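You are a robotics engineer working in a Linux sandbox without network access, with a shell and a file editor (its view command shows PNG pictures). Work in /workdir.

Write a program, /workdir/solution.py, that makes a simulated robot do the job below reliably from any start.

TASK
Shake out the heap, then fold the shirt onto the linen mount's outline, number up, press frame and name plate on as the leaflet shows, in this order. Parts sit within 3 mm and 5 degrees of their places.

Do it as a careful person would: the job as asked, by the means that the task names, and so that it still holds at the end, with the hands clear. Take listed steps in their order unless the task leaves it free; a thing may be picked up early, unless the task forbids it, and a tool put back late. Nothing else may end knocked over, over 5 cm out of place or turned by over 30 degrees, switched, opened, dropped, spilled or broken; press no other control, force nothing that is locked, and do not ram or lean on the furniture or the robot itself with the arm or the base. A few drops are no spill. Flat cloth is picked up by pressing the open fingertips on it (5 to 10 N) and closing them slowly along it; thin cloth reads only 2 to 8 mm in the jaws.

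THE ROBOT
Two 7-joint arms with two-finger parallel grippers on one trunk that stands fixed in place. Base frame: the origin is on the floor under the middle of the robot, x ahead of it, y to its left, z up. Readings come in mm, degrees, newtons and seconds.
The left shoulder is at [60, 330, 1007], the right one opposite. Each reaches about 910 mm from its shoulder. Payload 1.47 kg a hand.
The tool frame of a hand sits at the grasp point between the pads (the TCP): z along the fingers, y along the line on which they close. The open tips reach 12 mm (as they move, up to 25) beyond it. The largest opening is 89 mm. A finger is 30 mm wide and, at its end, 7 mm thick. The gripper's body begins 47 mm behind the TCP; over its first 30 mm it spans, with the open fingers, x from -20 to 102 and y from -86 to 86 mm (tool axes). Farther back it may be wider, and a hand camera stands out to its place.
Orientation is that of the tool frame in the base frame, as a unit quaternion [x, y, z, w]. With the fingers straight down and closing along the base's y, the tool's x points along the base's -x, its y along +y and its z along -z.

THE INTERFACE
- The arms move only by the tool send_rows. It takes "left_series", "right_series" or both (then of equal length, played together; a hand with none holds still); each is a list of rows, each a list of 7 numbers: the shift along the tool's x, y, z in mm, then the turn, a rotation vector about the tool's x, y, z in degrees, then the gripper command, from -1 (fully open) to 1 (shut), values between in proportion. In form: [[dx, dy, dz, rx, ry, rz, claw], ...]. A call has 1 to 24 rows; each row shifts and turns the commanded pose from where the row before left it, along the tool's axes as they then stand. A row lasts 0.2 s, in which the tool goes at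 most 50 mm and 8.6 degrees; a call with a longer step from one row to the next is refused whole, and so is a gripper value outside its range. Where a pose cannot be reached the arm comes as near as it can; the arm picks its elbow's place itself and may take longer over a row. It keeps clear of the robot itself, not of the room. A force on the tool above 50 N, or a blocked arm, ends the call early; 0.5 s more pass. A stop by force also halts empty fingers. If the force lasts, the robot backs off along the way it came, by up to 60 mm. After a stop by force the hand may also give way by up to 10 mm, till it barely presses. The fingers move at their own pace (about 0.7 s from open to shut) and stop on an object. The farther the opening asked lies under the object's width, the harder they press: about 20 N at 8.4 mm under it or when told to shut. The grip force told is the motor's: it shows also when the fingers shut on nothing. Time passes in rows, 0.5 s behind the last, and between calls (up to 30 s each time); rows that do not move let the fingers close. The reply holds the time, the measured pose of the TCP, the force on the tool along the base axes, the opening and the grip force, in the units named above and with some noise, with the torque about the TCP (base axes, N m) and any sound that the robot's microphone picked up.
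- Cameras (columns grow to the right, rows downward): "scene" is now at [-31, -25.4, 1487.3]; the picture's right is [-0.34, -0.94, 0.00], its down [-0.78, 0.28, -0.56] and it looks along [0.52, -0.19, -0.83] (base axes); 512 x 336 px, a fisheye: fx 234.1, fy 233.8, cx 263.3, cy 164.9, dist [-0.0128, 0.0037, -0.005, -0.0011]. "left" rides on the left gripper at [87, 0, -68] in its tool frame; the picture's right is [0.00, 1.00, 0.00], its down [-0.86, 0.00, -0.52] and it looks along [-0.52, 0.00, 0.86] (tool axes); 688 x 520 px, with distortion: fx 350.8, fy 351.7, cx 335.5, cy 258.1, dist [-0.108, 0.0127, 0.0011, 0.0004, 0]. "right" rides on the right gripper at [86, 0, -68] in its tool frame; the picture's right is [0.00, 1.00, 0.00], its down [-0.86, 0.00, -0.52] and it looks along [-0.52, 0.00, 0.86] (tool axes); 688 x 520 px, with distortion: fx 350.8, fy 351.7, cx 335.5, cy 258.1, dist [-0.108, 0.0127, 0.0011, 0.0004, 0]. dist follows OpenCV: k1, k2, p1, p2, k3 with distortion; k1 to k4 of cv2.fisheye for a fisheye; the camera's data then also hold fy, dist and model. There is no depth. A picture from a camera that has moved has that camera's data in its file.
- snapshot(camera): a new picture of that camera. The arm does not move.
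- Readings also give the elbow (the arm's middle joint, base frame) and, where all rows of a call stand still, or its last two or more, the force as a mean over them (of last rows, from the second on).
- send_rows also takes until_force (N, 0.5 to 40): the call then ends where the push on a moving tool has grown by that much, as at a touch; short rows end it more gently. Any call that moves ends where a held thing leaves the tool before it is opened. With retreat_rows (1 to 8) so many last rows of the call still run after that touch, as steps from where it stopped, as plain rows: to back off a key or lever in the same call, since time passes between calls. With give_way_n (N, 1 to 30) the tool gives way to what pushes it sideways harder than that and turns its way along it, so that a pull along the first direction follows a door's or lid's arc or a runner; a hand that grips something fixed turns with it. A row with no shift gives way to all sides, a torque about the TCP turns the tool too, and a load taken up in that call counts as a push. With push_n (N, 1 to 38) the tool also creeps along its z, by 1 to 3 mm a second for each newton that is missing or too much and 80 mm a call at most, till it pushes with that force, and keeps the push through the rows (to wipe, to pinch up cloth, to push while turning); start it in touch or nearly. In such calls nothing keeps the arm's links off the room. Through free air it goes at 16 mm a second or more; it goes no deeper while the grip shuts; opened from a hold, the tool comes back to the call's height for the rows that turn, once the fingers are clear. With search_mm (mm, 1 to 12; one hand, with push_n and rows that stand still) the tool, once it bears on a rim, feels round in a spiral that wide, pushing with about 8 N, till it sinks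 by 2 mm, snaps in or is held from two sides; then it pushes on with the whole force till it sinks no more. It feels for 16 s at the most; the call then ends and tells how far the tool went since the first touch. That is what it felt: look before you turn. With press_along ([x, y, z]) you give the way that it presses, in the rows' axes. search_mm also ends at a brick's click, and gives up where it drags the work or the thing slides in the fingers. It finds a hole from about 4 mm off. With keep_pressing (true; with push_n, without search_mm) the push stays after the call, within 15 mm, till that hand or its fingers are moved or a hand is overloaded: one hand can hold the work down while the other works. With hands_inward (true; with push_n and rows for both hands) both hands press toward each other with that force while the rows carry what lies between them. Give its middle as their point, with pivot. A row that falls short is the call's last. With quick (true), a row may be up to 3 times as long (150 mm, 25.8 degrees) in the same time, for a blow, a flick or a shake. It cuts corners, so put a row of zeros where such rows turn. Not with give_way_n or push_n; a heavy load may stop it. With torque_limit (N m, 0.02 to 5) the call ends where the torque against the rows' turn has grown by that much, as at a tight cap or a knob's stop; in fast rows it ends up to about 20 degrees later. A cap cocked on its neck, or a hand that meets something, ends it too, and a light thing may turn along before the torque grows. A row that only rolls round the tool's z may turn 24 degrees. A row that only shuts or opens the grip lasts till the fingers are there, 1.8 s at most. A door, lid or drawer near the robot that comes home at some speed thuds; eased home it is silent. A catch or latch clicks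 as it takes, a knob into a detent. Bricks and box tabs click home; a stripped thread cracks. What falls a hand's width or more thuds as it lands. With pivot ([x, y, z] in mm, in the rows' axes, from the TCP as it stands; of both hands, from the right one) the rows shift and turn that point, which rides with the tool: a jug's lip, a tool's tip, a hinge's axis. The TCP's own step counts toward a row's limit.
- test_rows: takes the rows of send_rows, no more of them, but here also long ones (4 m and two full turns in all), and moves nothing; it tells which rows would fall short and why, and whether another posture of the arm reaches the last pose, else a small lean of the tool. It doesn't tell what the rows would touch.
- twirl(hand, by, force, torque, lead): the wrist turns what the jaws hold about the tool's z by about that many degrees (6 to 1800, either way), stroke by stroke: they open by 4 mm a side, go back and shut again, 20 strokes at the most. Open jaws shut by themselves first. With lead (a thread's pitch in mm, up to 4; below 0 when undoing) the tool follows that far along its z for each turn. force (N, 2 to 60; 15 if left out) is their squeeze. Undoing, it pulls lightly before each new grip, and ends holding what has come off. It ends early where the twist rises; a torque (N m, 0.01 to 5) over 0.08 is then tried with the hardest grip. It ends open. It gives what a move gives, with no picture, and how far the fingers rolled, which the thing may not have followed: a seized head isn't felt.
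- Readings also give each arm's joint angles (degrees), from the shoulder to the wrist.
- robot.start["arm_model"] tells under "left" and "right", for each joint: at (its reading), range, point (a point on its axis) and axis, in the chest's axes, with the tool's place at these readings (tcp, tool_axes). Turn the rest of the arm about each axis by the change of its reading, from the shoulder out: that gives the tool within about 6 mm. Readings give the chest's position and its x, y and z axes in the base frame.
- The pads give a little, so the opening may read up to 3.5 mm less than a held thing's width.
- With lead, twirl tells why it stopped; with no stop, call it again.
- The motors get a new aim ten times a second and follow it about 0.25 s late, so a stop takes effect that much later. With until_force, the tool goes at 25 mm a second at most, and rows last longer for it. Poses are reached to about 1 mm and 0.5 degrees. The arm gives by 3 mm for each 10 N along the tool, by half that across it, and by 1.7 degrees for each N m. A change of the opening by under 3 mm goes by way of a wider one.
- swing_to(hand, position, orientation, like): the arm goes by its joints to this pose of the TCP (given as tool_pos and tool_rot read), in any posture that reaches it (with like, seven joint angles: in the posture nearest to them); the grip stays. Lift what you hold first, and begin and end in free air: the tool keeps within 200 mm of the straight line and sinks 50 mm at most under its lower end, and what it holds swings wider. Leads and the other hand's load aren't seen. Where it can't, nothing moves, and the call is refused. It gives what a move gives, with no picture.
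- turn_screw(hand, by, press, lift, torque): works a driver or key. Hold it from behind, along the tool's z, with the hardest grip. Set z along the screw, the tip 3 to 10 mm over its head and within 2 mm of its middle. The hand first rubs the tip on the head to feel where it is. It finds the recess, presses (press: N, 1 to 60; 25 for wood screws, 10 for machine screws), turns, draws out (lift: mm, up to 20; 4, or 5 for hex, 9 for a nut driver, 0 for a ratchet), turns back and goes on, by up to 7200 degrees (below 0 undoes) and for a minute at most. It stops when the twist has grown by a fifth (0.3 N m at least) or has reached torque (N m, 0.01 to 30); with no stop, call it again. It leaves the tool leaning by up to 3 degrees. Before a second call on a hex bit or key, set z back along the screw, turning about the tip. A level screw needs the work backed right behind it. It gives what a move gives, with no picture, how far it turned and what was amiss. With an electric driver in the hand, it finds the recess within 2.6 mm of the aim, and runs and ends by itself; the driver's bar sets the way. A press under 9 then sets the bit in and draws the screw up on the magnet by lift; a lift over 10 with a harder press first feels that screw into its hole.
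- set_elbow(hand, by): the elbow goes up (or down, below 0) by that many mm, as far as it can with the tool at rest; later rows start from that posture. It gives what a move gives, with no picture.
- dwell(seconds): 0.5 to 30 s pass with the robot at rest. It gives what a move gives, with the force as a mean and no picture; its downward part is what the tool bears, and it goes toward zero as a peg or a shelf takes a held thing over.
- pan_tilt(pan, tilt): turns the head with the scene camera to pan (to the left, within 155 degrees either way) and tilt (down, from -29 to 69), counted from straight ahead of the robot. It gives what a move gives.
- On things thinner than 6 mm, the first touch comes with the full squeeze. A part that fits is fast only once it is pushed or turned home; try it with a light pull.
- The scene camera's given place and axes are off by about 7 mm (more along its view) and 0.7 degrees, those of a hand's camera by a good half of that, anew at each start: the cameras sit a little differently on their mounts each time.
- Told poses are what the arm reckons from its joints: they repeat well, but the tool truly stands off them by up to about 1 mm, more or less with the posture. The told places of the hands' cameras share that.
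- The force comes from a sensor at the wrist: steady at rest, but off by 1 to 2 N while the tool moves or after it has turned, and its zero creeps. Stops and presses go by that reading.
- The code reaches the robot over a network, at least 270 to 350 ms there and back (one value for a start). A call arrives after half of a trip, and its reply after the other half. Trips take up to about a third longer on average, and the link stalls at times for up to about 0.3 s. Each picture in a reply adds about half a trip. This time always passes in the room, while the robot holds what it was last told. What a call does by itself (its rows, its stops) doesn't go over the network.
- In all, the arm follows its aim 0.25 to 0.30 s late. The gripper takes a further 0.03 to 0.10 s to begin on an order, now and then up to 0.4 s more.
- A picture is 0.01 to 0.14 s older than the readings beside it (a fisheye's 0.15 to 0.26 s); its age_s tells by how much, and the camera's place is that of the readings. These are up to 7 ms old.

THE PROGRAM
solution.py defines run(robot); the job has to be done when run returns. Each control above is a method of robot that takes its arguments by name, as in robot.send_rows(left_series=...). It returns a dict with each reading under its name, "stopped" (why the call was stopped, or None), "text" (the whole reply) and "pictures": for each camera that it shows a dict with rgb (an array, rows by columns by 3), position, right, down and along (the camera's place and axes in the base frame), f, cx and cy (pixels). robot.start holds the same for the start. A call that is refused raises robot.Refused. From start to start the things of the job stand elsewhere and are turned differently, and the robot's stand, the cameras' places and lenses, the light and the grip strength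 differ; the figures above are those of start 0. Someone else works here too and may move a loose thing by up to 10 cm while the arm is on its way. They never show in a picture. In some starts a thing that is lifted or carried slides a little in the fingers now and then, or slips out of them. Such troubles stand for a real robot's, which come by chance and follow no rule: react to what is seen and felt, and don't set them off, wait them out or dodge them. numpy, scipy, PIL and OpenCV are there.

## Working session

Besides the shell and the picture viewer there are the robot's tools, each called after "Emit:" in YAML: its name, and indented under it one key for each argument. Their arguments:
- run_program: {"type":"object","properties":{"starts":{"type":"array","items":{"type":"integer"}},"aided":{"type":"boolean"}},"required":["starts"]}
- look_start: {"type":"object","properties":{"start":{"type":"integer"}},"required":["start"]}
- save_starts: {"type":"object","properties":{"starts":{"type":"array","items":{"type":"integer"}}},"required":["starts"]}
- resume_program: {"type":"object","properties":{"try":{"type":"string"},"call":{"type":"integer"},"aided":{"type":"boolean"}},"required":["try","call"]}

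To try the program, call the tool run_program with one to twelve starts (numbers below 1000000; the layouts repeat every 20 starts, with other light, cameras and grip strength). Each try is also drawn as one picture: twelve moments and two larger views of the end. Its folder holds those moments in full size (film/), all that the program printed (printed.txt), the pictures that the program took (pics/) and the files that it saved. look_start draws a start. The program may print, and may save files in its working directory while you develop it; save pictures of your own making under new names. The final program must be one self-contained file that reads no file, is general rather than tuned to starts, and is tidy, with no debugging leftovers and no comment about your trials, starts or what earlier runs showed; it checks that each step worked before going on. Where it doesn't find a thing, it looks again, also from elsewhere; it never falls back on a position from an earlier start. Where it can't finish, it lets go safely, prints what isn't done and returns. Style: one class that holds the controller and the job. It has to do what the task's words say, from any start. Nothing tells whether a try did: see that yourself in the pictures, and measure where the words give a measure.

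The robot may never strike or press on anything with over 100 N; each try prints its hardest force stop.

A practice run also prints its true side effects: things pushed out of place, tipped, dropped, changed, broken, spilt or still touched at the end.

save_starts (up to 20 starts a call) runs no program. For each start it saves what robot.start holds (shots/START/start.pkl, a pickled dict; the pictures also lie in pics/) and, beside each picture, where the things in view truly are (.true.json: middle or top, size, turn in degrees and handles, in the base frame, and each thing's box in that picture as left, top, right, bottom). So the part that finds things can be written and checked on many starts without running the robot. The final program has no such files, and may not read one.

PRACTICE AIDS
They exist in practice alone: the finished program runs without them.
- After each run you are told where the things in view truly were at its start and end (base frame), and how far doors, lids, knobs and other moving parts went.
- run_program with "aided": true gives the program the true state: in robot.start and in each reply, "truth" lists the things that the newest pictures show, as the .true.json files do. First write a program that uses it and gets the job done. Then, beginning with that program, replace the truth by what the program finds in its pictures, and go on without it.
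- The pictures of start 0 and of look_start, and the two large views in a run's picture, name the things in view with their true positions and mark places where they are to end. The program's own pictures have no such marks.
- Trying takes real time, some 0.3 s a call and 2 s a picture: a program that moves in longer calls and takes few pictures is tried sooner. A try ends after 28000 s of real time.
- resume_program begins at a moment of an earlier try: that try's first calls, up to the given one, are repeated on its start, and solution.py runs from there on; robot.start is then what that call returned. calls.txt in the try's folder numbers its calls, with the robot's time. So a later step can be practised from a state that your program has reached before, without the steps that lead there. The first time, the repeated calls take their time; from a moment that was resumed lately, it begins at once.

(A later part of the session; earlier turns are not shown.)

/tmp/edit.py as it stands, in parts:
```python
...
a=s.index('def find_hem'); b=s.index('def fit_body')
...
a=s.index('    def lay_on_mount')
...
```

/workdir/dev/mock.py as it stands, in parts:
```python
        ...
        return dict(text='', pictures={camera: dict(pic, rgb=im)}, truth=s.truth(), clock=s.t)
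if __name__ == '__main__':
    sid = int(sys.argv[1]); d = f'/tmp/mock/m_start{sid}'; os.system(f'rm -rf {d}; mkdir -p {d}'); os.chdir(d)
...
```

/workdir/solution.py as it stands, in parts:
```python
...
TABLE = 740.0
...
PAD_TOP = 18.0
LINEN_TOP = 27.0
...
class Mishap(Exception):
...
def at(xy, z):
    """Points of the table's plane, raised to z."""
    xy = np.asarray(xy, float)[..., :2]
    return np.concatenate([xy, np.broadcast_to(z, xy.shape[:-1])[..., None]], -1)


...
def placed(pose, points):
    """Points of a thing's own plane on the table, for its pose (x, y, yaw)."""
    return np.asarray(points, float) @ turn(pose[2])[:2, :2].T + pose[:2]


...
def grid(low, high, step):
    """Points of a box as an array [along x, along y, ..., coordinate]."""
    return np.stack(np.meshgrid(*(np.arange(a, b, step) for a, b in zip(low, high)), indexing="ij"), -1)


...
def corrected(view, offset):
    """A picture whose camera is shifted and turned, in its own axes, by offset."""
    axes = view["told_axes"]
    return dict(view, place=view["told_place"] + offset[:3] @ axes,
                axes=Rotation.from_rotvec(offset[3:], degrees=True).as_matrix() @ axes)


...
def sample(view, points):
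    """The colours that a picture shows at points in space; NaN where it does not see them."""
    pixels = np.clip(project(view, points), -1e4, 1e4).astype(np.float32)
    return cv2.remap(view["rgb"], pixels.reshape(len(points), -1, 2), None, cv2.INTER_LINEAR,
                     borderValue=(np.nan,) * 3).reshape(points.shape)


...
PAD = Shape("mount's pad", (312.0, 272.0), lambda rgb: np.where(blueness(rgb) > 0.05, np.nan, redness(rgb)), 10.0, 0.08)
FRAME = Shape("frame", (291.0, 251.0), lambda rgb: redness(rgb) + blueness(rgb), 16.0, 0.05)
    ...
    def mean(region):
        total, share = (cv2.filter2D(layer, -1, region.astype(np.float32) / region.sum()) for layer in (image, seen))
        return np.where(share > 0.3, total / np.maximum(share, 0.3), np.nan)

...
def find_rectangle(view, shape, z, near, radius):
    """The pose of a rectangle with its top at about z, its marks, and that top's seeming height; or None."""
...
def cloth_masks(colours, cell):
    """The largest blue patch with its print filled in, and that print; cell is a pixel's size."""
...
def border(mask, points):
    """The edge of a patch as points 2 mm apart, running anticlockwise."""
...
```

```bash
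cd /workdir; sed -n 1000,1440p solution.py
```

```text
                break
            hand = "left" if placed(pose, (0, 0))[1] + 200 * side > 0 else "right"
            bulge = np.maximum(edge - edge.max() + 6, 0) * (np.abs(places - places[edge.argmax()]) < 60)
            along = np.clip(np.average(places, weights=bulge), 25, places[-1] - 15)
            start = edge.max() - 28
            self.park()
            self.pinch({hand: placed(pose, (along, -side * start))}, {hand: 0.0}, gap=30.0)
            end = placed(pose, (along, -side * (start - 1.6 * excess)))
            self.fold_over({hand: end}, {hand: (0, 0)}, 15, {hand: ((0.3, 12), (0.7, 12))})
        self.require(excess < 18 and np.percentile(edge, 30) > STRIP / 2 - 16, "a side is not folded straight")
        return cloth

    def fold_hem(self, cloth, pose):
        """Folds the hem up to the collar."""
        length = extent(cloth, pose)
        start = local(pose, cloth.edge)[:, 0].clip(-40, 40)
        start = np.percentile(start[start < 40], 35) + 14
        out = {hand: SIDE[hand] * (side_edge(cloth, pose, SIDE[hand], [start + 15])[0] - 26) for hand in HANDS}
        self.pinch_pair(*(placed(pose, (start, -out[hand])) for hand in HANDS), lean=12)
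        end = 2 * (length - FOLDED[0]) - start
        self.fold_over({hand: placed(pose, (end, -out[hand])) for hand in HANDS}, {hand: (0, 12 * SIDE[hand]) for hand in HANDS}, 24,
                       dict.fromkeys(HANDS, ((0.12, 75), (0.4, 135), (0.65, 128), (0.9, 62))))

    def see_packet(self, xy, heading):
        """The folded shirt's outline, the pose of its fold with x toward the collar, its length and its width."""
        cloth = self.see_shirt(xy, 420, thickness=12)
        along = cloth.edge @ toward(heading)
        middle = (cloth.edge.min(0) + cloth.edge.max(0)) / 2
        guess = middle + toward(heading) * (np.percentile(along, 8) - middle @ toward(heading))
        pose, width, _ = fit_body(cloth.edge, (*guess, heading), FOLDED[1], 170)
        return cloth, pose, extent(cloth, pose), width

    def lay_on_mount(self, fold, length, width):
        """Lifts the folded shirt by its fold and draws it onto the mount, collar first, so that the number comes up."""
        span, hang, inset = width - 54, length - 25, 14
        self.pinch_pair(*(placed(fold, (inset, -SIDE[hand] * span / 2)) for hand in HANDS), lean=12)
        across = 90 + wrapped(fold[2], 180)
        for along, rise in ((0.15, 0.35), (0.5, 0.78), (0.85, 1.05)):
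            self.plan(self.in_line(placed(fold, (inset + along * hang, 0)), rise * hang, span, across, 12), 35)
        self.plan(self.in_line(placed(fold, (length - 20, 0)), LINEN_TOP + hang + 45, span, across, 12), 35)
        across, touch = 90 + self.mount[2], length / 2 + 23
        self.plan(self.in_line(placed(self.mount, (touch, 0)), LINEN_TOP + hang + 45, span, across, 12), 35)
        self.move(self.shifted(HANDS), rows=3)
        for along, rise in ((0.03, 1.05), (0.2, 0.85), (0.6, 0.5), (0.92, 0.17)):
            self.plan(self.in_line(placed(self.mount, (touch - along * hang, 0)), LINEN_TOP + rise * hang, span, across, 12), 30)
        self.plan(self.in_line(placed(self.mount, (28 - length / 2, 0)), LINEN_TOP + 12, span, across, 12), 15)
        self.release(HANDS, -5 * toward(self.mount[2]))

    def pat_in(self, edge, depth):
        """Pushes edges that stand out to that depth within the outline, with the flat of the fingers; tells whether any did."""
        q = local(self.mount, edge)
        over = np.abs(q) - np.add(FOLDED, (8, 0)) / 2
        needed = over.max() > 7
        while over.max() > 7:
            k, axis = np.unravel_index(over.argmax(), over.shape)
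            along = np.abs(q[:, 1 - axis] - q[k, 1 - axis])
            outward = np.sign(q[k, axis]) * np.eye(2)[axis]
            stretch = (along < 28) & (q @ outward > abs(q[k, axis]) - 5)
            spot = q[stretch].mean(0) * np.eye(2)[1 - axis] + abs(q[k, axis]) * outward
            hand = "left" if np.linalg.norm(placed(self.mount, spot) - SHOULDER["left"][:2]) > EASY_REACH[0] else "right"
            start, end = (self.touching(hand, placed(self.mount, spot + out * outward), self.table + LINEN_TOP + 1.5,
                                        self.mount[2] - 90 * SIDE[hand] * (axis == 0), 0.0) for out in (17, -depth - over[k, axis]))
            if self.aim[hand].place[2] > self.table + 200:
                self.park([OTHER[hand]])
                self.swing(hand, moved(start, 130 * Z))
            self.plan({hand: moved(start, 55 * Z)})
            self.plan({hand: start}, 20)
            self.plan({hand: start})
            self.plan({hand: end}, 10)
            self.plan({hand: moved(end, at(turn(self.mount[2])[:2, :2] @ outward * 8, 0.0))})
            self.plan(self.shifted([hand], 55 * Z), 30)
            over[(along < 42) & (q @ outward > 0), axis] = 0
        return needed

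    def tidy_shirt(self):
        """Pats the shirt into the mount's outline, and checks that it lies there neatly with its number up."""
        for pats in range(4):
            cloth, _, _, width = self.see_packet(self.mount[:2], self.mount[2])
            self.require(len(cloth.print) > 150 and beyond(self.mount, FOLDED, cloth.edge).max() < 45, "the fold came apart")
            if pats == 3 or not self.pat_in(cloth.edge, 4 * pats - 2):
                break
        q = local(self.mount, cloth.edge)
        sides = np.abs([q.min(0), q.max(0)]) - np.array(FOLDED) / 2
        self.require(sides.max() < 15 and sides.min() > -22 and np.abs(sides.sum(0)).max() < 23 and width > FOLDED[1] - 24
                     and abs(local(self.mount, cloth.print)[:, 1].mean()) < 22, "the shirt does not lie neatly in the outline")

    def mount_shirt(self):
        """Shakes the shirt out, folds it as the leaflet shows and turns it over onto the mount."""
        cloth, pose = self.shake_out()
        for side in (-1, 1):
            self.fold_side(cloth, pose, side)
            cloth = self.tuck_in(pose, side)
        self.fold_hem(cloth, pose)
        _, fold, length, width = self.see_packet(placed(pose, (0.75 * LENGTH, 0)), pose[2])
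        self.require(abs(length - FOLDED[0]) < 22 and -32 < width - FOLDED[1] < 20, "the folded shirt has not the outline's size")
        self.check_mount()
        self.lay_on_mount(fold, length, width)
        self.tidy_shirt()

    # ---- The frame

    def set_down(self):
        """Lowers a rigid thing that is still held till it stands, and takes the hands away."""
        self.halt()
        holding = [hand for hand in HANDS if self.holds(hand)]
        with suppress(Mishap):
            if holding:
                self.move(self.shifted(holding, -130 * Z), 6, until_force=5)
        with suppress(Mishap):
            self.open_up(HANDS)
            self.play()
        self.park()

    def open_up(self, hands):
        """Queues opening the fingers and lifting them clear."""
        self.plan(self.shifted(hands, gap=45.0), rows=3)
        self.plan({hand: moved(self.aim[hand], Z * max(self.table + 230 - self.aim[hand].place[2], 0)) for hand in hands}, 35)

    def find_frame(self):
        """Looks for the frame where it was last, then all along its way."""
        way = [(400, self.mount[1] - away) for away in range(0, 900, 175)]
        self.frame, self.rim = self.locate(FRAME, self.rim, [self.frame, *sorted(way, key=lambda xy: abs(xy[1] - self.frame[1]))])

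    def on_rails(self, rails, pose, heights, gap=0.0):
        """Poses astride the frame's side rails, at the given places in its plane, for a pose of the frame."""
        return {hand: Pose(at(placed(pose, spot), heights[hand]), pose[2], 0.0, 0.0, gap) for hand, spot in rails.items()}

    def grip_rails(self, rails):
        """Feels down to the glass with each hand and grips; gives the hands' heights."""
        glass = self.table + self.rim - GLASS + TIP
        over = self.on_rails(rails, self.frame, dict.fromkeys(rails, glass), 45.0)
        self.park()
        for hand, pose in over.items():
            self.swing(hand, moved(pose, 130 * Z))
        self.move({hand: moved(pose, 22 * Z) for hand, pose in over.items()}, 25)
        heights = {}
        for hand, pose in over.items():
            if not self.move({hand: moved(pose, -24 * Z)}, 3, until_force=3):
                raise Mishap("the frame is not where it was seen")
            heights[hand] = self.aim[hand].place[2] + 0.5
            self.move(self.on_rails({hand: rails[hand]}, self.frame, heights, 45.0))
        self.plan(self.shifted(rails, gap=0.0), rows=3)
        self.move(self.shifted(rails), rows=3)
        if not all(self.holds(hand, RAIL - 6) and not self.holds(hand, RAIL + 5) for hand in rails):
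            raise Mishap("the fingers missed the frame's rail")
        return heights

    def draw_frame(self):
        """Slides the frame off its board into the lane, where both hands reach it."""
        rails = {"right": (0.0, (FRAME.size[1] - RAIL) / 2)}
        self.grip_rails(rails)
        way = toward(self.frame[2] + 90) * (self.mount[1] - 360 - self.frame[1]) / toward(self.frame[2] + 90)[1]
        self.plan(self.shifted(rails, 6 * Z), 3)
        self.move(self.shifted(rails, at(way, 0.0)), 15)
        self.frame, self.rim = self.frame + (*way, 0.0), FRAME_HEIGHT
        self.move(self.shifted(rails, -25 * Z), 3, until_force=5)
        self.open_up(rails)

    def seat_frame(self, rails, home):
        """Lowers the held frame over the linen, feels for the fit and presses it home; home are the hands' heights then."""
        def lacking():
            return max(self.aim[hand].place[2] - home[hand] for hand in HANDS)

        self.clicks = 0
        self.move(self.on_rails(rails, self.mount, {hand: home[hand] + 20 for hand in HANDS}), 12)
        self.frame, self.rim = self.mount.copy(), SEAT_TOP + FRAME_HEIGHT
        self.move(self.on_rails(rails, self.mount, {hand: home[hand] - 2 for hand in HANDS}), 2, until_force=6)
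        if lacking() > 13:
            raise Mishap("the frame stands on something")
        spiral = ((0, 0), (1, 0), (1, 1), (0, 1), (-1, 1), (-1, 0), (-1, -1), (0, -1), (1, -1),
                  (2, -0.5), (2, 0.5), (0, 0.5), (-2, 0.5), (-2, -0.5))
        for step in spiral:
            if self.clicks or lacking() < 4.5:
                break
            heights = {hand: self.aim[hand].place[2] for hand in HANDS}
            self.move(self.on_rails(rails, self.mount + (*np.multiply(step, 2.6), 0), heights), rows=3, push_n=4)
        for force in (12, 22):
            if self.clicks or lacking() > 6:
                break
            self.move(self.shifted(HANDS), rows=5, push_n=force)
        if not self.clicks and lacking() > 1:
            raise Mishap("the frame does not click home")
        self.framed = True

    def carry_frame(self):
        """Lifts the frame with both hands, carries it over the mount and presses it on."""
        rails = {hand: SIDE[hand] * np.array([-60.0, (FRAME.size[1] - RAIL) / 2]) for hand in HANDS}
        heights = self.grip_rails(rails)
        home = dict.fromkeys(HANDS, self.table + SEAT_TOP + FRAME_HEIGHT - GLASS + TIP + 0.5)
        clear = {hand: home[hand] + LINEN_TOP - SEAT_TOP + 55 for hand in HANDS}
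        self.plan(self.on_rails(rails, self.frame, {hand: heights[hand] + 8 for hand in HANDS}), 4)
        self.plan(self.on_rails(rails, self.frame + 0.15 * (self.mount - self.frame), clear), 18)
        self.move(self.on_rails(rails, self.mount, clear), 25)
        if not all(self.holds(hand, RAIL - 6) for hand in HANDS):
            raise Mishap("the frame slipped")
        try:
            self.seat_frame(rails, home)
        except Mishap:
            self.take_frame_back(rails, clear)
            raise
        self.open_up(HANDS)

    def take_frame_back(self, rails, clear):
        """Returns a frame that does not fit to the lane, and looks at the mount and the shirt again."""
        self.halt()
        if all(self.holds(hand, RAIL - 6) for hand in HANDS):
            self.move(self.on_rails(rails, self.mount, clear), 12)
            self.frame, self.rim = self.mount - (0, 360, 0), FRAME_HEIGHT
            self.move(self.on_rails(rails, self.frame, clear), 25)
            self.set_down()
            self.check_mount()
            self.tidy_shirt()

    def fit_frame(self):
        """Brings the frame within reach of both hands, and onto the mount."""
        self.find_frame()
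        if self.frame[1] < self.mount[1] - 420:
            self.draw_frame()
            self.find_frame()
        if self.frame[1] < self.mount[1] - 270:
            self.check_mount()
        if not self.framed:
            self.carry_frame()
            self.find_frame()
        if np.linalg.norm(self.frame[:2] - self.mount[:2]) > 20:
            self.framed = False
            raise Mishap("the frame does not sit on the mount")

    # ---- The name plate

    def find_plate(self):
        """Looks for the plate where it was last, then all along its way; sets its pose and gives what it lies on."""
        way = [(x, self.mount[1] - away) for x in (280, 500) for away in range(0, 900, 170)]
        for xy in [self.plate[:2], *sorted(way, key=lambda xy: np.linalg.norm(xy - self.plate[:2]))]:
            hand = "left" if xy[1] > 0 else "right"
            floor = max(self.ground(np.array(xy)) - self.table, BOARD_TOP)
            view = self.look_down(hand, xy, floor + 300, heading_of(np.subtract(xy, SHOULDER[hand][:2])) + 130 * SIDE[hand])
            pose = find_brass(view, self.table + floor + PLATE_HEIGHT, xy, 110)
            if pose is not None:
                self.plate = pose
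                on_glass = beyond(self.frame, FRAME.size, pose[:2]) < -RAIL
                return max(self.ground(pose[:2]) - GLASS * on_glass, self.table + BOARD_TOP)
        raise Mishap("the name plate is not found")

    def astride(self, hand, plate, height, gap=0.0):
        """A leaning pose with the fingers' lower corners at that height beside a plate; the camera looks straight down."""
        return Pose(at(plate, height + 28.7), plate[2] - 90.0 * SIDE[hand], -30.0, 0.0, gap)

    def see_plate(self, hand, floor):
        """Takes the plate's pose from a close picture, straight from above; gives how far it has rolled."""
        pose = self.astride(hand, self.plate, floor + 60, 60.0)
        pose = moved(pose, -at(axes_of(pose) @ CAMERA, 0.0))
        if self.aim[hand].place[2] > pose.place[2] + 50:
            self.swing(hand, moved(pose, 100 * Z))
        self.plan({hand: pose})
        self.move(self.shifted([hand]), rows=2)
        view, top = self.look(hand), floor + PLATE_HEIGHT - 2
        self.plate = self.found(find_brass(view, top, self.plate, 20), "the name plate is not where it was expected")
        return plate_roll(view, top, self.plate)

    def feel_down(self, hand, depth):
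        self.require(self.move(self.shifted([hand], -depth * Z), 3, until_force=2.5), "nothing is felt under the hand")

    def grip_plate(self, hand, pose, width, rises):
        """Feels down beside the plate, then rises by steps till the fingers close on just its width."""
        self.move({hand: pose}, 15)
        self.feel_down(hand, 45)
        for rise in rises:
            self.plan(self.shifted([hand], gap=pose.gap), rows=2)
            self.plan(self.shifted([hand], rise * Z), rows=2)
            self.plan(self.shifted([hand], gap=0.0), rows=3)
            self.move(self.shifted([hand]), rows=3)
            if not self.holds(hand, width + 1):
                break
        if not self.holds(hand, width - 8) or self.holds(hand, width + 1):
            self.cramped = not self.cramped
            raise Mishap("the fingers missed the name plate")
        self.cramped = False

    def shift_plate(self, hand, floor, roll):
        """Sets a toppled or hemmed-in plate down on the free table; held by its ends, it is rolled on toward its pins."""
        place = np.array([440.0, self.mount[1] - 255, 0.0])
        if roll and self.cramped:
            self.grip_plate(hand, self.astride(hand, self.plate, floor + 20, 36.0), PLATE.size[0] + 4, [0.7])
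            end = self.astride(hand, place, self.table + 30)
        else:
            first, last = {180: (25, -65), 90: (25, -65), 38: (25, -13), 0: (25, 25), -38: (-20, 22), -90: (-20, 45)}[roll]
            if first < 0 and self.plate[0] < 360:
                first = last = 25
            ahead = 19.5 * np.sin(np.radians(first)) - {180: 8.0, 90: -5.5}.get(roll, 1.0) * np.cos(np.radians(first))
            grip = Pose(at(placed(self.plate, (ahead, 0)), floor + 45), self.plate[2], first, 0.0, 76.0)
            hand, end = "left" if self.plate[1] > 150 else "right", Pose(at(place, self.table + 62), 0.0, last, 0.0, 0.0)
            self.park()
            self.swing(hand, moved(grip, 130 * Z))
            self.grip_plate(hand, grip, PLATE.size[1] + 2, [3.0])
        width = self.reading[hand + "_finger_gap"]
        self.plan(self.shifted([hand], 28 * Z), 10)
        self.plan({hand: self.aim[hand]._replace(place=at(place, self.aim[hand].place[2]), heading=end.heading)}, 30)
        self.plate = place
        self.move({hand: end}, 20)
        self.feel_down(hand, 50)
        self.plan(self.shifted([hand], gap=width + 2), rows=2)
        self.plan(self.shifted([hand], gap=width + 14), rows=3)
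        self.plan(self.shifted([hand], 40 * Z), 10)
        self.park()

    def pick_plate(self):
        """Makes sure that the plate stands on its pins and grips it above them; gives the hand and what it stood on."""
        for _ in range(7):
            floor = self.find_plate()
            pose = self.astride("right", self.plate, floor)
            arm = pose.place - WRIST * axes_of(pose)[:, 2] - SHOULDER["right"]
            hand = "right" if np.linalg.norm(arm) > EASY_REACH[0] else "left"
            self.park()
            roll = self.see_plate(hand, floor)
            if roll == 0 and not (self.cramped and floor < self.table + PAD_TOP):
                self.grip_plate(hand, self.astride(hand, self.plate, floor + 20, 34.0), PLATE.size[0], (PINS, 1.2, 1.2, 3.6, 5.2))
                return hand, floor
            self.shift_plate(hand, floor, roll)
        raise Mishap("the name plate does not stand on its pins")

    def carry_plate(self, hand, floor, seat):
        """Carries the plate to the frame, low over the table so that it has not far to fall."""
        rim = self.table + self.rim
        self.move(self.shifted([hand], 12 * Z), 3)
        if self.plate[1] < seat[1] - 270:
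            self.plan({hand: self.astride(hand, self.plate + (90 * (self.plate[0] < 330), 60, 0), floor + 18)}, 30)
            self.move({hand: self.astride(hand, seat + (90, -230, 0), floor + 18)}, 30)
            self.plate = seat + (70, -170, 0)
            self.plan({hand: self.astride(hand, seat + (50, -200, 0), rim + 16)}, 30)
        else:
            self.plan({hand: self.astride(hand, self.plate, rim + 16)}, 15)
        self.move({hand: self.astride(hand, seat + (40, 45 * SIDE[hand], 0), rim + 16)}, 30)
        self.plate = seat

    def aim_plate(self, hand, seat):
        """Sees the held plate and its holes in one picture, and gives the place that brings them together."""
        rim = self.table + self.rim
        beside = np.array([*placed(seat, (40, 45 * SIDE[hand])), seat[2]])
        self.plan({hand: self.astride(hand, beside, rim + 16)}, 25)
        self.move(self.shifted([hand]), rows=3)
        view = self.look(hand)
        top = rim + 16 + PLATE_HEIGHT - PINS
        held = self.found(find_rectangle(view, PLATE, top, beside, 20), "the name plate is not seen in the fingers")
        holes = self.found(find_holes(view, rim, seat), "the frame's holes are not seen")
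        self.plate = np.array([*holes[:2], seat[2]])
        return self.plate + beside - held[0]

    def push_down(self, hand, force, **options):
        self.move(self.shifted([hand]), rows=3, push_n=force, press_along=(-axes_of(self.aim[hand])[2]).tolist(), **options)

    def seat_plate(self, hand, seat):
        """Feels the held plate's pins into their holes in the near rail, too lightly to tip the frame."""
        rim, clicks = self.table + self.rim, self.clicks

        def sunk():
            return self.clicks > clicks or self.aim[hand].place[2] < self.astride(hand, seat, rim + PINS / 2).place[2]

        for _ in range(3):
            target = self.aim_plate(hand, seat)
            self.plan({hand: self.astride(hand, target, rim + 16)}, 15)
            self.plan({hand: self.astride(hand, target, rim + PINS + 4)}, 5)
            self.move(self.shifted([hand]), rows=2)
            self.move(self.shifted([hand], -14 * Z), 1.5, until_force=2)
            if not sunk():
                self.push_down(hand, 6, search_mm=4)
            if sunk():
                return
            self.plan(self.shifted([hand], 10 * Z), 5)
        self.move({hand: self.astride(hand, seat + (60, 0, 0), rim + 18)}, 15)
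        raise Mishap("the name plate's pins do not find their holes")

    def press_plate(self, hand, seat):
        """Presses on the plate with shut fingers while the other hand holds the frame down by its glass."""
        other, rim = OTHER[hand], self.table + self.rim
        hold = self.reach(other, at(placed(self.frame, (60, 40 * SIDE[other])), rim - GLASS + 8), tilt=(0, 15 * SIDE[other]), gap=0.0)
        self.swing(other, moved(hold, 110 * Z))
        self.move({other: hold} | self.shifted([hand], gap=0.0), 15)
        self.feel_down(other, 22)
        self.push_down(other, 15, keep_pressing=True)
        for force in (12, 22):
            self.move(self.shifted([hand], -18 * Z), 2, until_force=force)
            flush = self.aim[hand].place[2] < self.astride(hand, seat, rim + PINS + 1).place[2]
            self.move(self.shifted([hand], 8 * Z))
            if self.clicks >= 2:
                break
        self.move(self.shifted([other], 30 * Z), 10)
        self.park([other])
        self.require(self.clicks >= 2 or flush, "the name plate does not click home")

    def fit_plate(self):
        """Carries the name plate to the frame's near rail and presses it on."""
        self.find_frame()
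        self.rim = SEAT_TOP + FRAME_HEIGHT
        seat = np.array([*placed(self.frame, ((RAIL - FRAME.size[0] - 1) / 2, 0)), self.frame[2]])
        hand, floor = self.pick_plate()
        self.carry_plate(hand, floor, seat)
        self.seat_plate(hand, seat)
        self.plan(self.shifted([hand], gap=30.0), rows=3)
        self.move(self.shifted([hand], 16 * Z), 8)
        if self.clicks < 2:
            self.press_plate(hand, seat)
        holes = self.plate
        self.see_plate(hand, self.table + self.rim - PINS)
        self.require(np.linalg.norm(self.plate[:2] - holes[:2]) < 4, "the name plate is not at its place")
        self.park()

    # ---- The job

    def persist(self, step, recover, tries):
        """Tries a step till it works; gives the last mishap if it never does."""
        for _ in range(tries):
            try:
                return step()
            except (Mishap, ValueError, IndexError, cv2.error) as mishap:     # the latter from a picture that makes no sense
                last = mishap
                recover()
        return last

    def run(self):
        """Does the job step by step, and tells what is left if a step fails for good."""
        steps = [("finding the mount and the frame", self.survey, self.halt, 4),
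                 ("folding the shirt onto the mount", self.mount_shirt, self.put_cloth_down, 8),
                 ("pressing the frame on", self.fit_frame, self.set_down, 8),
                 ("pressing the name plate on", self.fit_plate, self.set_down, 8)]
        for k, (_, step, recover, tries) in enumerate(steps):
            mishap = self.persist(step, recover, tries)
            if mishap:
                print(f"Not done: {'; '.join(left[0] for left in steps[k:])} ({mishap}).")
                return
        print("The shirt is framed and the name plate is on.")


def run(robot):
    ShirtFramer(robot).run()
```

```bash
cd /workdir; cat dev/tv.py; cat runs/019_start124/pics/150_right.json; for s in 121 122 123 128 130 132 134 135 137 138 139; do echo "== $s"; ls runs/019_start$s/pics/*.png | xargs -n1 basename | sed 's/.png//; s/_left/L/; s/_right/R/; s/_scene/S/' | tr '\n' ' '; echo; done
```

```text
import sys, pickle, glob, json, time
exec(open('/workdir/src/a_geometry.py').read())
def mkview(pic, offset=np.zeros(6)):
    u,_,v=np.linalg.svd(np.array([pic["right"],pic["down"],pic["along"]],float))
    return corrected(dict(pic, rgb=np.asarray(pic["rgb"],np.float32), told_place=np.array(pic["position"],float), told_axes=u@v), offset)
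def ld(f):
    d=pickle.load(open(f,'rb')); return mkview(d['pic']), d.get('state')
def tr(st,name):
    for t in st.get('truth') or []:
        if t['name']==name: return t
exec(open('/workdir/src/b_cloth.py').read())
def shirt(st):
    t=tr(st,'blue team shirt'); return None if t is None else np.array(t['own_corners']+[t['neck']])
def topimg(col):
    return np.ascontiguousarray(np.nan_to_num(col)[::-1,::-1,::-1].astype(np.uint8))
def pix(P,xy,cell=2.0):
    return (int(round((P[-1,-1,1]-xy[1])/cell)),int(round((P[-1,-1,0]-xy[0])/cell)))
def sheet(ims,out,cols):
    H=max(i.shape[0] for i in ims);W=max(i.shape[1] for i in ims)
    g=np.zeros((-(-len(ims)//cols)*H,cols*W,3),np.uint8)
    for k,i in enumerate(ims): g[k//cols*H:k//cols*H+i.shape[0],k%cols*W:k%cols*W+i.shape[1]]=i
    cv2.imwrite(out,g)
{"position": [363.2, -13.0, 1159.9], "right": [-0.0008, -1.0, 0.0028], "down": [-0.974, 0.0014, 0.2264], "along": [-0.2264, -0.0025, -0.974], "f": 350.8, "cx": 335.5, "cy": 258.1, "fy": 351.7, "dist": [-0.108, 0.0127, 0.0011, 0.0004, 0], "model": "radial", "age_s": 0.054}== 121
000L 000R 000S 009L 012L 014L 017L 021R 023R 026R 028R 033R 041S 044R 050S 052L 069R 087R 093S 102R 109S 118R 133L 147L 160L 162L 174L 183L 191L 194R 211L 213L 230L 232L 234L 256L 258L 261R 267R 276R 283R 
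== 122
000L 000R 000S 009L 012L 014L 017L 021R 023R 026R 028R 033R 040S 042L 059R 077R 084S 092L 099S 108R 123L 137L 150L 152L 165L 175L 184L 192L 195R 212L 214L 235L 237L 241R 246R 258L 261R 263R 265R 267R 273R 281R 288R 
== 123
000L 000R 000S 010L 012L 015L 017L 021R 024R 026R 029R 034R 042S 045R 051S 054L 060S 062R 079R 086S 088L 093S 095R 100S 102L 107S 109R 114S 116L 130R 136S 138L 143S 145R 159R 164S 166L 180R 186S 188L 201R 216R 221S 229R 235S 243R 256L 270L 281L 283L 296L 305L 308R 324L 326L 348L 349L 352R 358R 366R 371R 378R 
== 128
000L 000R 000S 009L 012L 014L 017L 021R 023R 026R 028R 033R 041S 044L 060R 078R 084S 092L 099S 108R 123L 137L 150L 152L 165L 172L 176R 192L 194L 216L 218L 222R 227R 236R 242R 
== 130
000L 000R 000S 009L 012L 014L 017L 021R 023R 026R 028R 033R 040S 043L 059R 066S 068R 074S 076L 091R 098S 100L 105S 107R 121R 127S 129R 143R 148S 150L 164R 179R 185S 194R 207L 220L 232L 234L 248L 255L 258R 274L 276L 298L 300L 302L 321L 323L 325L 348L 349L 352R 358R 366R 372R 
== 132
000L 000R 000S 009L 012L 014L 017L 021R 023R 026R 028R 031R 036R 043S 045R 052S 054L 071R 078S 088R 103L 118L 131L 133L 146L 155L 158R 175L 177L 199L 200L 204R 209R 219R 226R 
== 134
000L 000R 000S 009L 012L 014L 017L 019L 023R 026R 028R 031R 036R 043S 045L 062R 069S 071L 088R 103R 110S 118R 124S 133R 147R 161R 173R 176L 189L 192R 208L 210L 232L 233L 236R 241R 250R 256R 
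== 135
000L 000R 000S 009L 012L 014L 017L 021R 023R 026R 028R 033R 041S 043R 060R 078R 084S 094R 100S 109R 124R 139R 151R 155L 168L 178L 181R 198L 200L 222L 224L 227R 233R 242R 260R 
== 137
000L 000R 000S 009L 012L 014L 017L 021R 023R 026R 028R 033R 041S 044R 050S 052L 069R 076S 078L 094R 100S 110R 125L 139L 152L 154L 166L 174L 177R 194L 196L 219L 221L 225R 230R 239R 256R 
== 138
000L 000R 000S 009L 012L 014L 017L 021R 023R 026R 028R 034R 041S 043R 049S 051L 068R 085R 092S 102R 116R 126R 140R 153R 156L 170L 179L 182R 199L 201L 223L 224L 227R 233R 242R 248R 
== 139
000L 000R 000S 010L 012L 015L 017L 020L 024R 026R 029R 031R 036R 044S 046L 053S 055R 072R 089R 096S 104R 111S 120R 134R 148R 161R 164L 178L 185L 189R 205L 207L 231L 233L 237R 242R 251R 257R 
```

```bash
cd /workdir; cat > /tmp/v19.py <<'EOF'
import sys, glob, json, numpy as np, cv2
sys.path.insert(0,'/workdir'); sys.dont_write_bytecode=True
from solution import *
def load(f):
    p=json.load(open(f[:-4]+'.json')); p['rgb']=cv2.imread(f)[:,:,::-1].astype(np.float32)
    u,_,v=np.linalg.svd(np.array([p['right'],p['down'],p['along']],float))
    return corrected(dict(p,told_place=np.array(p['position'],float),told_axes=u@v),np.zeros(6))
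def topimg(col): return np.ascontiguousarray(np.nan_to_num(col)[::-1,::-1,::-1].astype(np.uint8))
def pix(P,xy,cell): return (int(round((P[-1,-1,1]-xy[1])/cell)),int(round((P[-1,-1,0]-xy[0])/cell)))
def sheet(ims,out,cols):
    H=max(i.shape[0] for i in ims);W=max(i.shape[1] for i in ims)
    g=np.zeros((-(-len(ims)//cols)*H,cols*W,3),np.uint8)
    for k,i in enumerate(ims): g[k//cols*H:k//cols*H+i.shape[0],k%cols*W:k%cols*W+i.shape[1]]=i
    cv2.imwrite(out,g)
if __name__=='__main__':
    before={121:191,122:192,123:305,124:167,128:172,130:255,132:155,134:189,135:178,137:174,138:179,139:185}
    after={121:258,122:237,123:349,124:212,128:218,130:349,132:200,134:233,135:224,137:221,138:224,139:233}
    A=[];B=[];cell=0.75
    for s in before:
        v=load(f'/workdir/runs/019_start{s}/pics/{before[s]:03d}_left.png')
        r=find_rectangle(v,PAD,TABLE+PAD_TOP,v['place'][:2],140)
        pose,dz=r[0],r[2]-TABLE-PAD_TOP
        q=grid((-150,-130),(150,130),cell); col=sample(v,at(placed(pose,q),TABLE+LINEN_TOP+12+dz))
        c,p=cloth_masks(col,cell); e=border(c,q)
        lo,hi=e.min(0),e.max(0)
        print(s,'size',np.round(hi-lo),'edges vs outline (near,far,right,left)',np.round([-lo[0]-110,hi[0]-110,-lo[1]-90,hi[1]-90]),'print mid',np.round(q[p].mean(0)))
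        im=topimg(col); cv2.rectangle(im,pix(q,(110,90),cell),pix(q,(-110,-90),cell),(0,255,255),1)
        cv2.putText(im,str(s),(2,14),0,0.5,(255,255,255)); A.append(im)
        v=load(f'/workdir/runs/019_start{s}/pics/{after[s]:03d}_left.png')
        r=find_rectangle(v,FRAME,TABLE+92,v['place'][:2],140)
        pose,dz=r[0],r[2]-TABLE-92
        col=sample(v,at(placed(pose,q),TABLE+LINEN_TOP+12+dz))
        im=topimg(col); cv2.rectangle(im,pix(q,(110,90),cell),pix(q,(-110,-90),cell),(0,255,255),1)
        cv2.putText(im,str(s),(2,14),0,0.5,(255,255,255)); B.append(im)
    sheet(A,'/tmp/a.png',4); sheet(B,'/tmp/b.png',4)
EOF
python3 /tmp/v19.py
```

```text
121 size [220. 190.] edges vs outline (near,far,right,left) [-5.  5.  4.  6.] print mid [-5. 10.]
122 size [216. 191.] edges vs outline (near,far,right,left) [-13.   9.   6.   6.] print mid [-7.  5.]
123 size [218. 192.] edges vs outline (near,far,right,left) [ 1. -3.  5.  7.] print mid [-15.   5.]
124 size [226. 191.] edges vs outline (near,far,right,left) [ 1.  5. 10.  1.] print mid [-35.   5.]
128 size [215. 186.] edges vs outline (near,far,right,left) [-3. -3. -0.  6.] print mid [-28.   0.]
130 size [226. 184.] edges vs outline (near,far,right,left) [-3.  9.  3.  1.] print mid [-31.  -2.]
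132 size [221. 186.] edges vs outline (near,far,right,left) [-11.  12.  -1.   6.] print mid [-19. -10.]
134 size [212. 173.] edges vs outline (near,far,right,left) [-4. -4. -1. -6.] print mid [-1. -7.]
135 size [220. 187.] edges vs outline (near,far,right,left) [-5.  5.  6.  1.] print mid [-10.  15.]
137 size [222. 185.] edges vs outline (near,far,right,left) [-4.  6.  6. -0.] print mid [-27.   2.]
138 size [220. 192.] edges vs outline (near,far,right,left) [ 11. -11.   7.   5.] print mid [-15.  10.]
139 size [226. 190.] edges vs outline (near,far,right,left) [2. 3. 6. 4.] print mid [-39.   1.]
```

View /tmp/a.png

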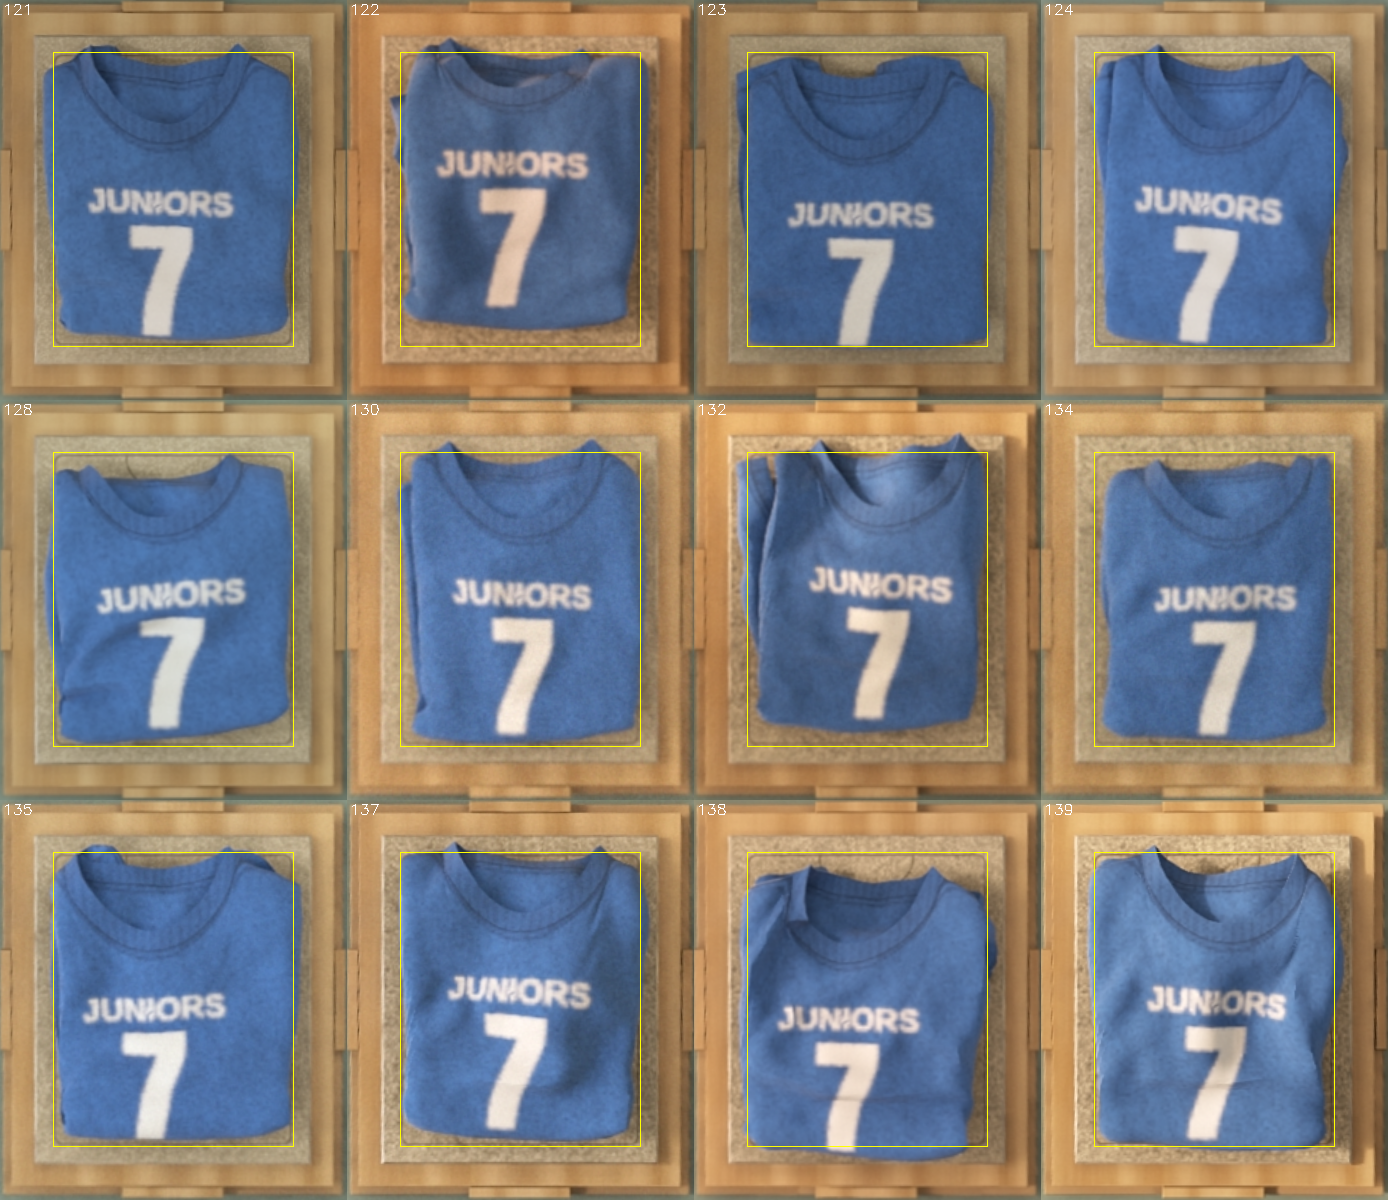

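View /tmp/b.png

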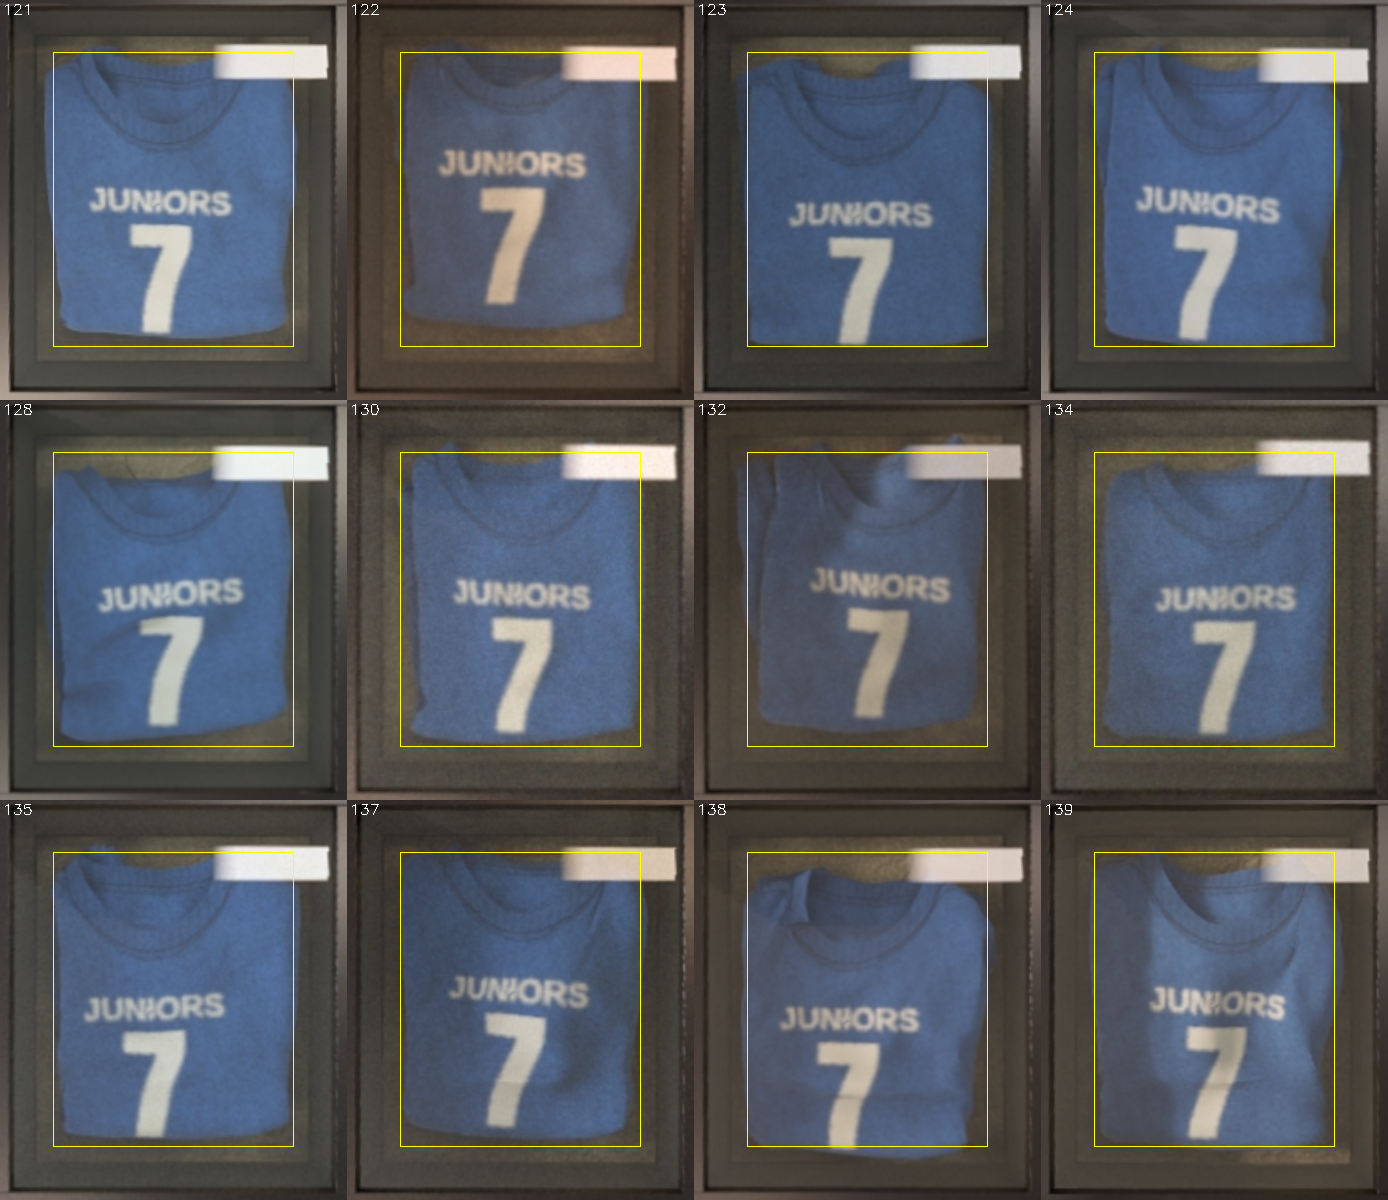

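```bash
cd /workdir; cat > /tmp/cs.py <<'EOF'
exec(open('/tmp/v19.py').read().split("if __name__")[0])
import os
s,lo,hi,cols,w,out=sys.argv[1],int(sys.argv[2]),int(sys.argv[3]),int(sys.argv[4]),int(sys.argv[5]),sys.argv[6]
ims=[]
for f in sorted(glob.glob(f'/workdir/runs/019_start{s}/pics/*.png')):
    n=int(os.path.basename(f)[:3])
    if lo<=n<=hi:
        im=cv2.imread(f); im=cv2.resize(im,(w,int(w*0.756)),interpolation=cv2.INTER_AREA)
        cv2.putText(im,s+' '+os.path.basename(f)[:-4],(2,14),0,0.5,(0,255,255),1,cv2.LINE_AA); ims.append(im)
sheet(ims,out,cols)
EOF
python3 /tmp/cs.py 123 34 283 7 230 /tmp/a.png; python3 /tmp/cs.py 130 33 372 7 230 /tmp/b.png
for s in 121 122 123 124 128 130 132 134 135 137 138 139; do echo "$s: $(awk '{print $4}' runs/019_start$s/calls.txt | sort | uniq -c | tr '\n' ' ')"; done; awk 'NF>4' runs/019_start*/calls.txt | head
```

```text
121:       1 pan_tilt     122 send_rows      38 snapshot      79 swing_to 
122:       1 pan_tilt     122 send_rows      40 snapshot      83 swing_to 
123:       1 pan_tilt     187 send_rows      59 snapshot      83 swing_to 
124:       1 pan_tilt     103 send_rows      37 snapshot      58 swing_to 
128:       1 pan_tilt     103 send_rows      32 snapshot      68 swing_to 
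130:       1 pan_tilt     180 send_rows      52 snapshot      95 swing_to 
132:       1 pan_tilt      95 send_rows      32 snapshot      60 swing_to 
134:       1 pan_tilt     111 send_rows      35 snapshot      70 swing_to 
135:       1 pan_tilt     116 send_rows      32 snapshot      71 swing_to 
137:       1 pan_tilt     114 send_rows      34 snapshot      66 swing_to 
138:       1 pan_tilt     107 send_rows      33 snapshot      67 swing_to 
139:       1 pan_tilt     110 send_rows      35 snapshot      70 swing_to 
```

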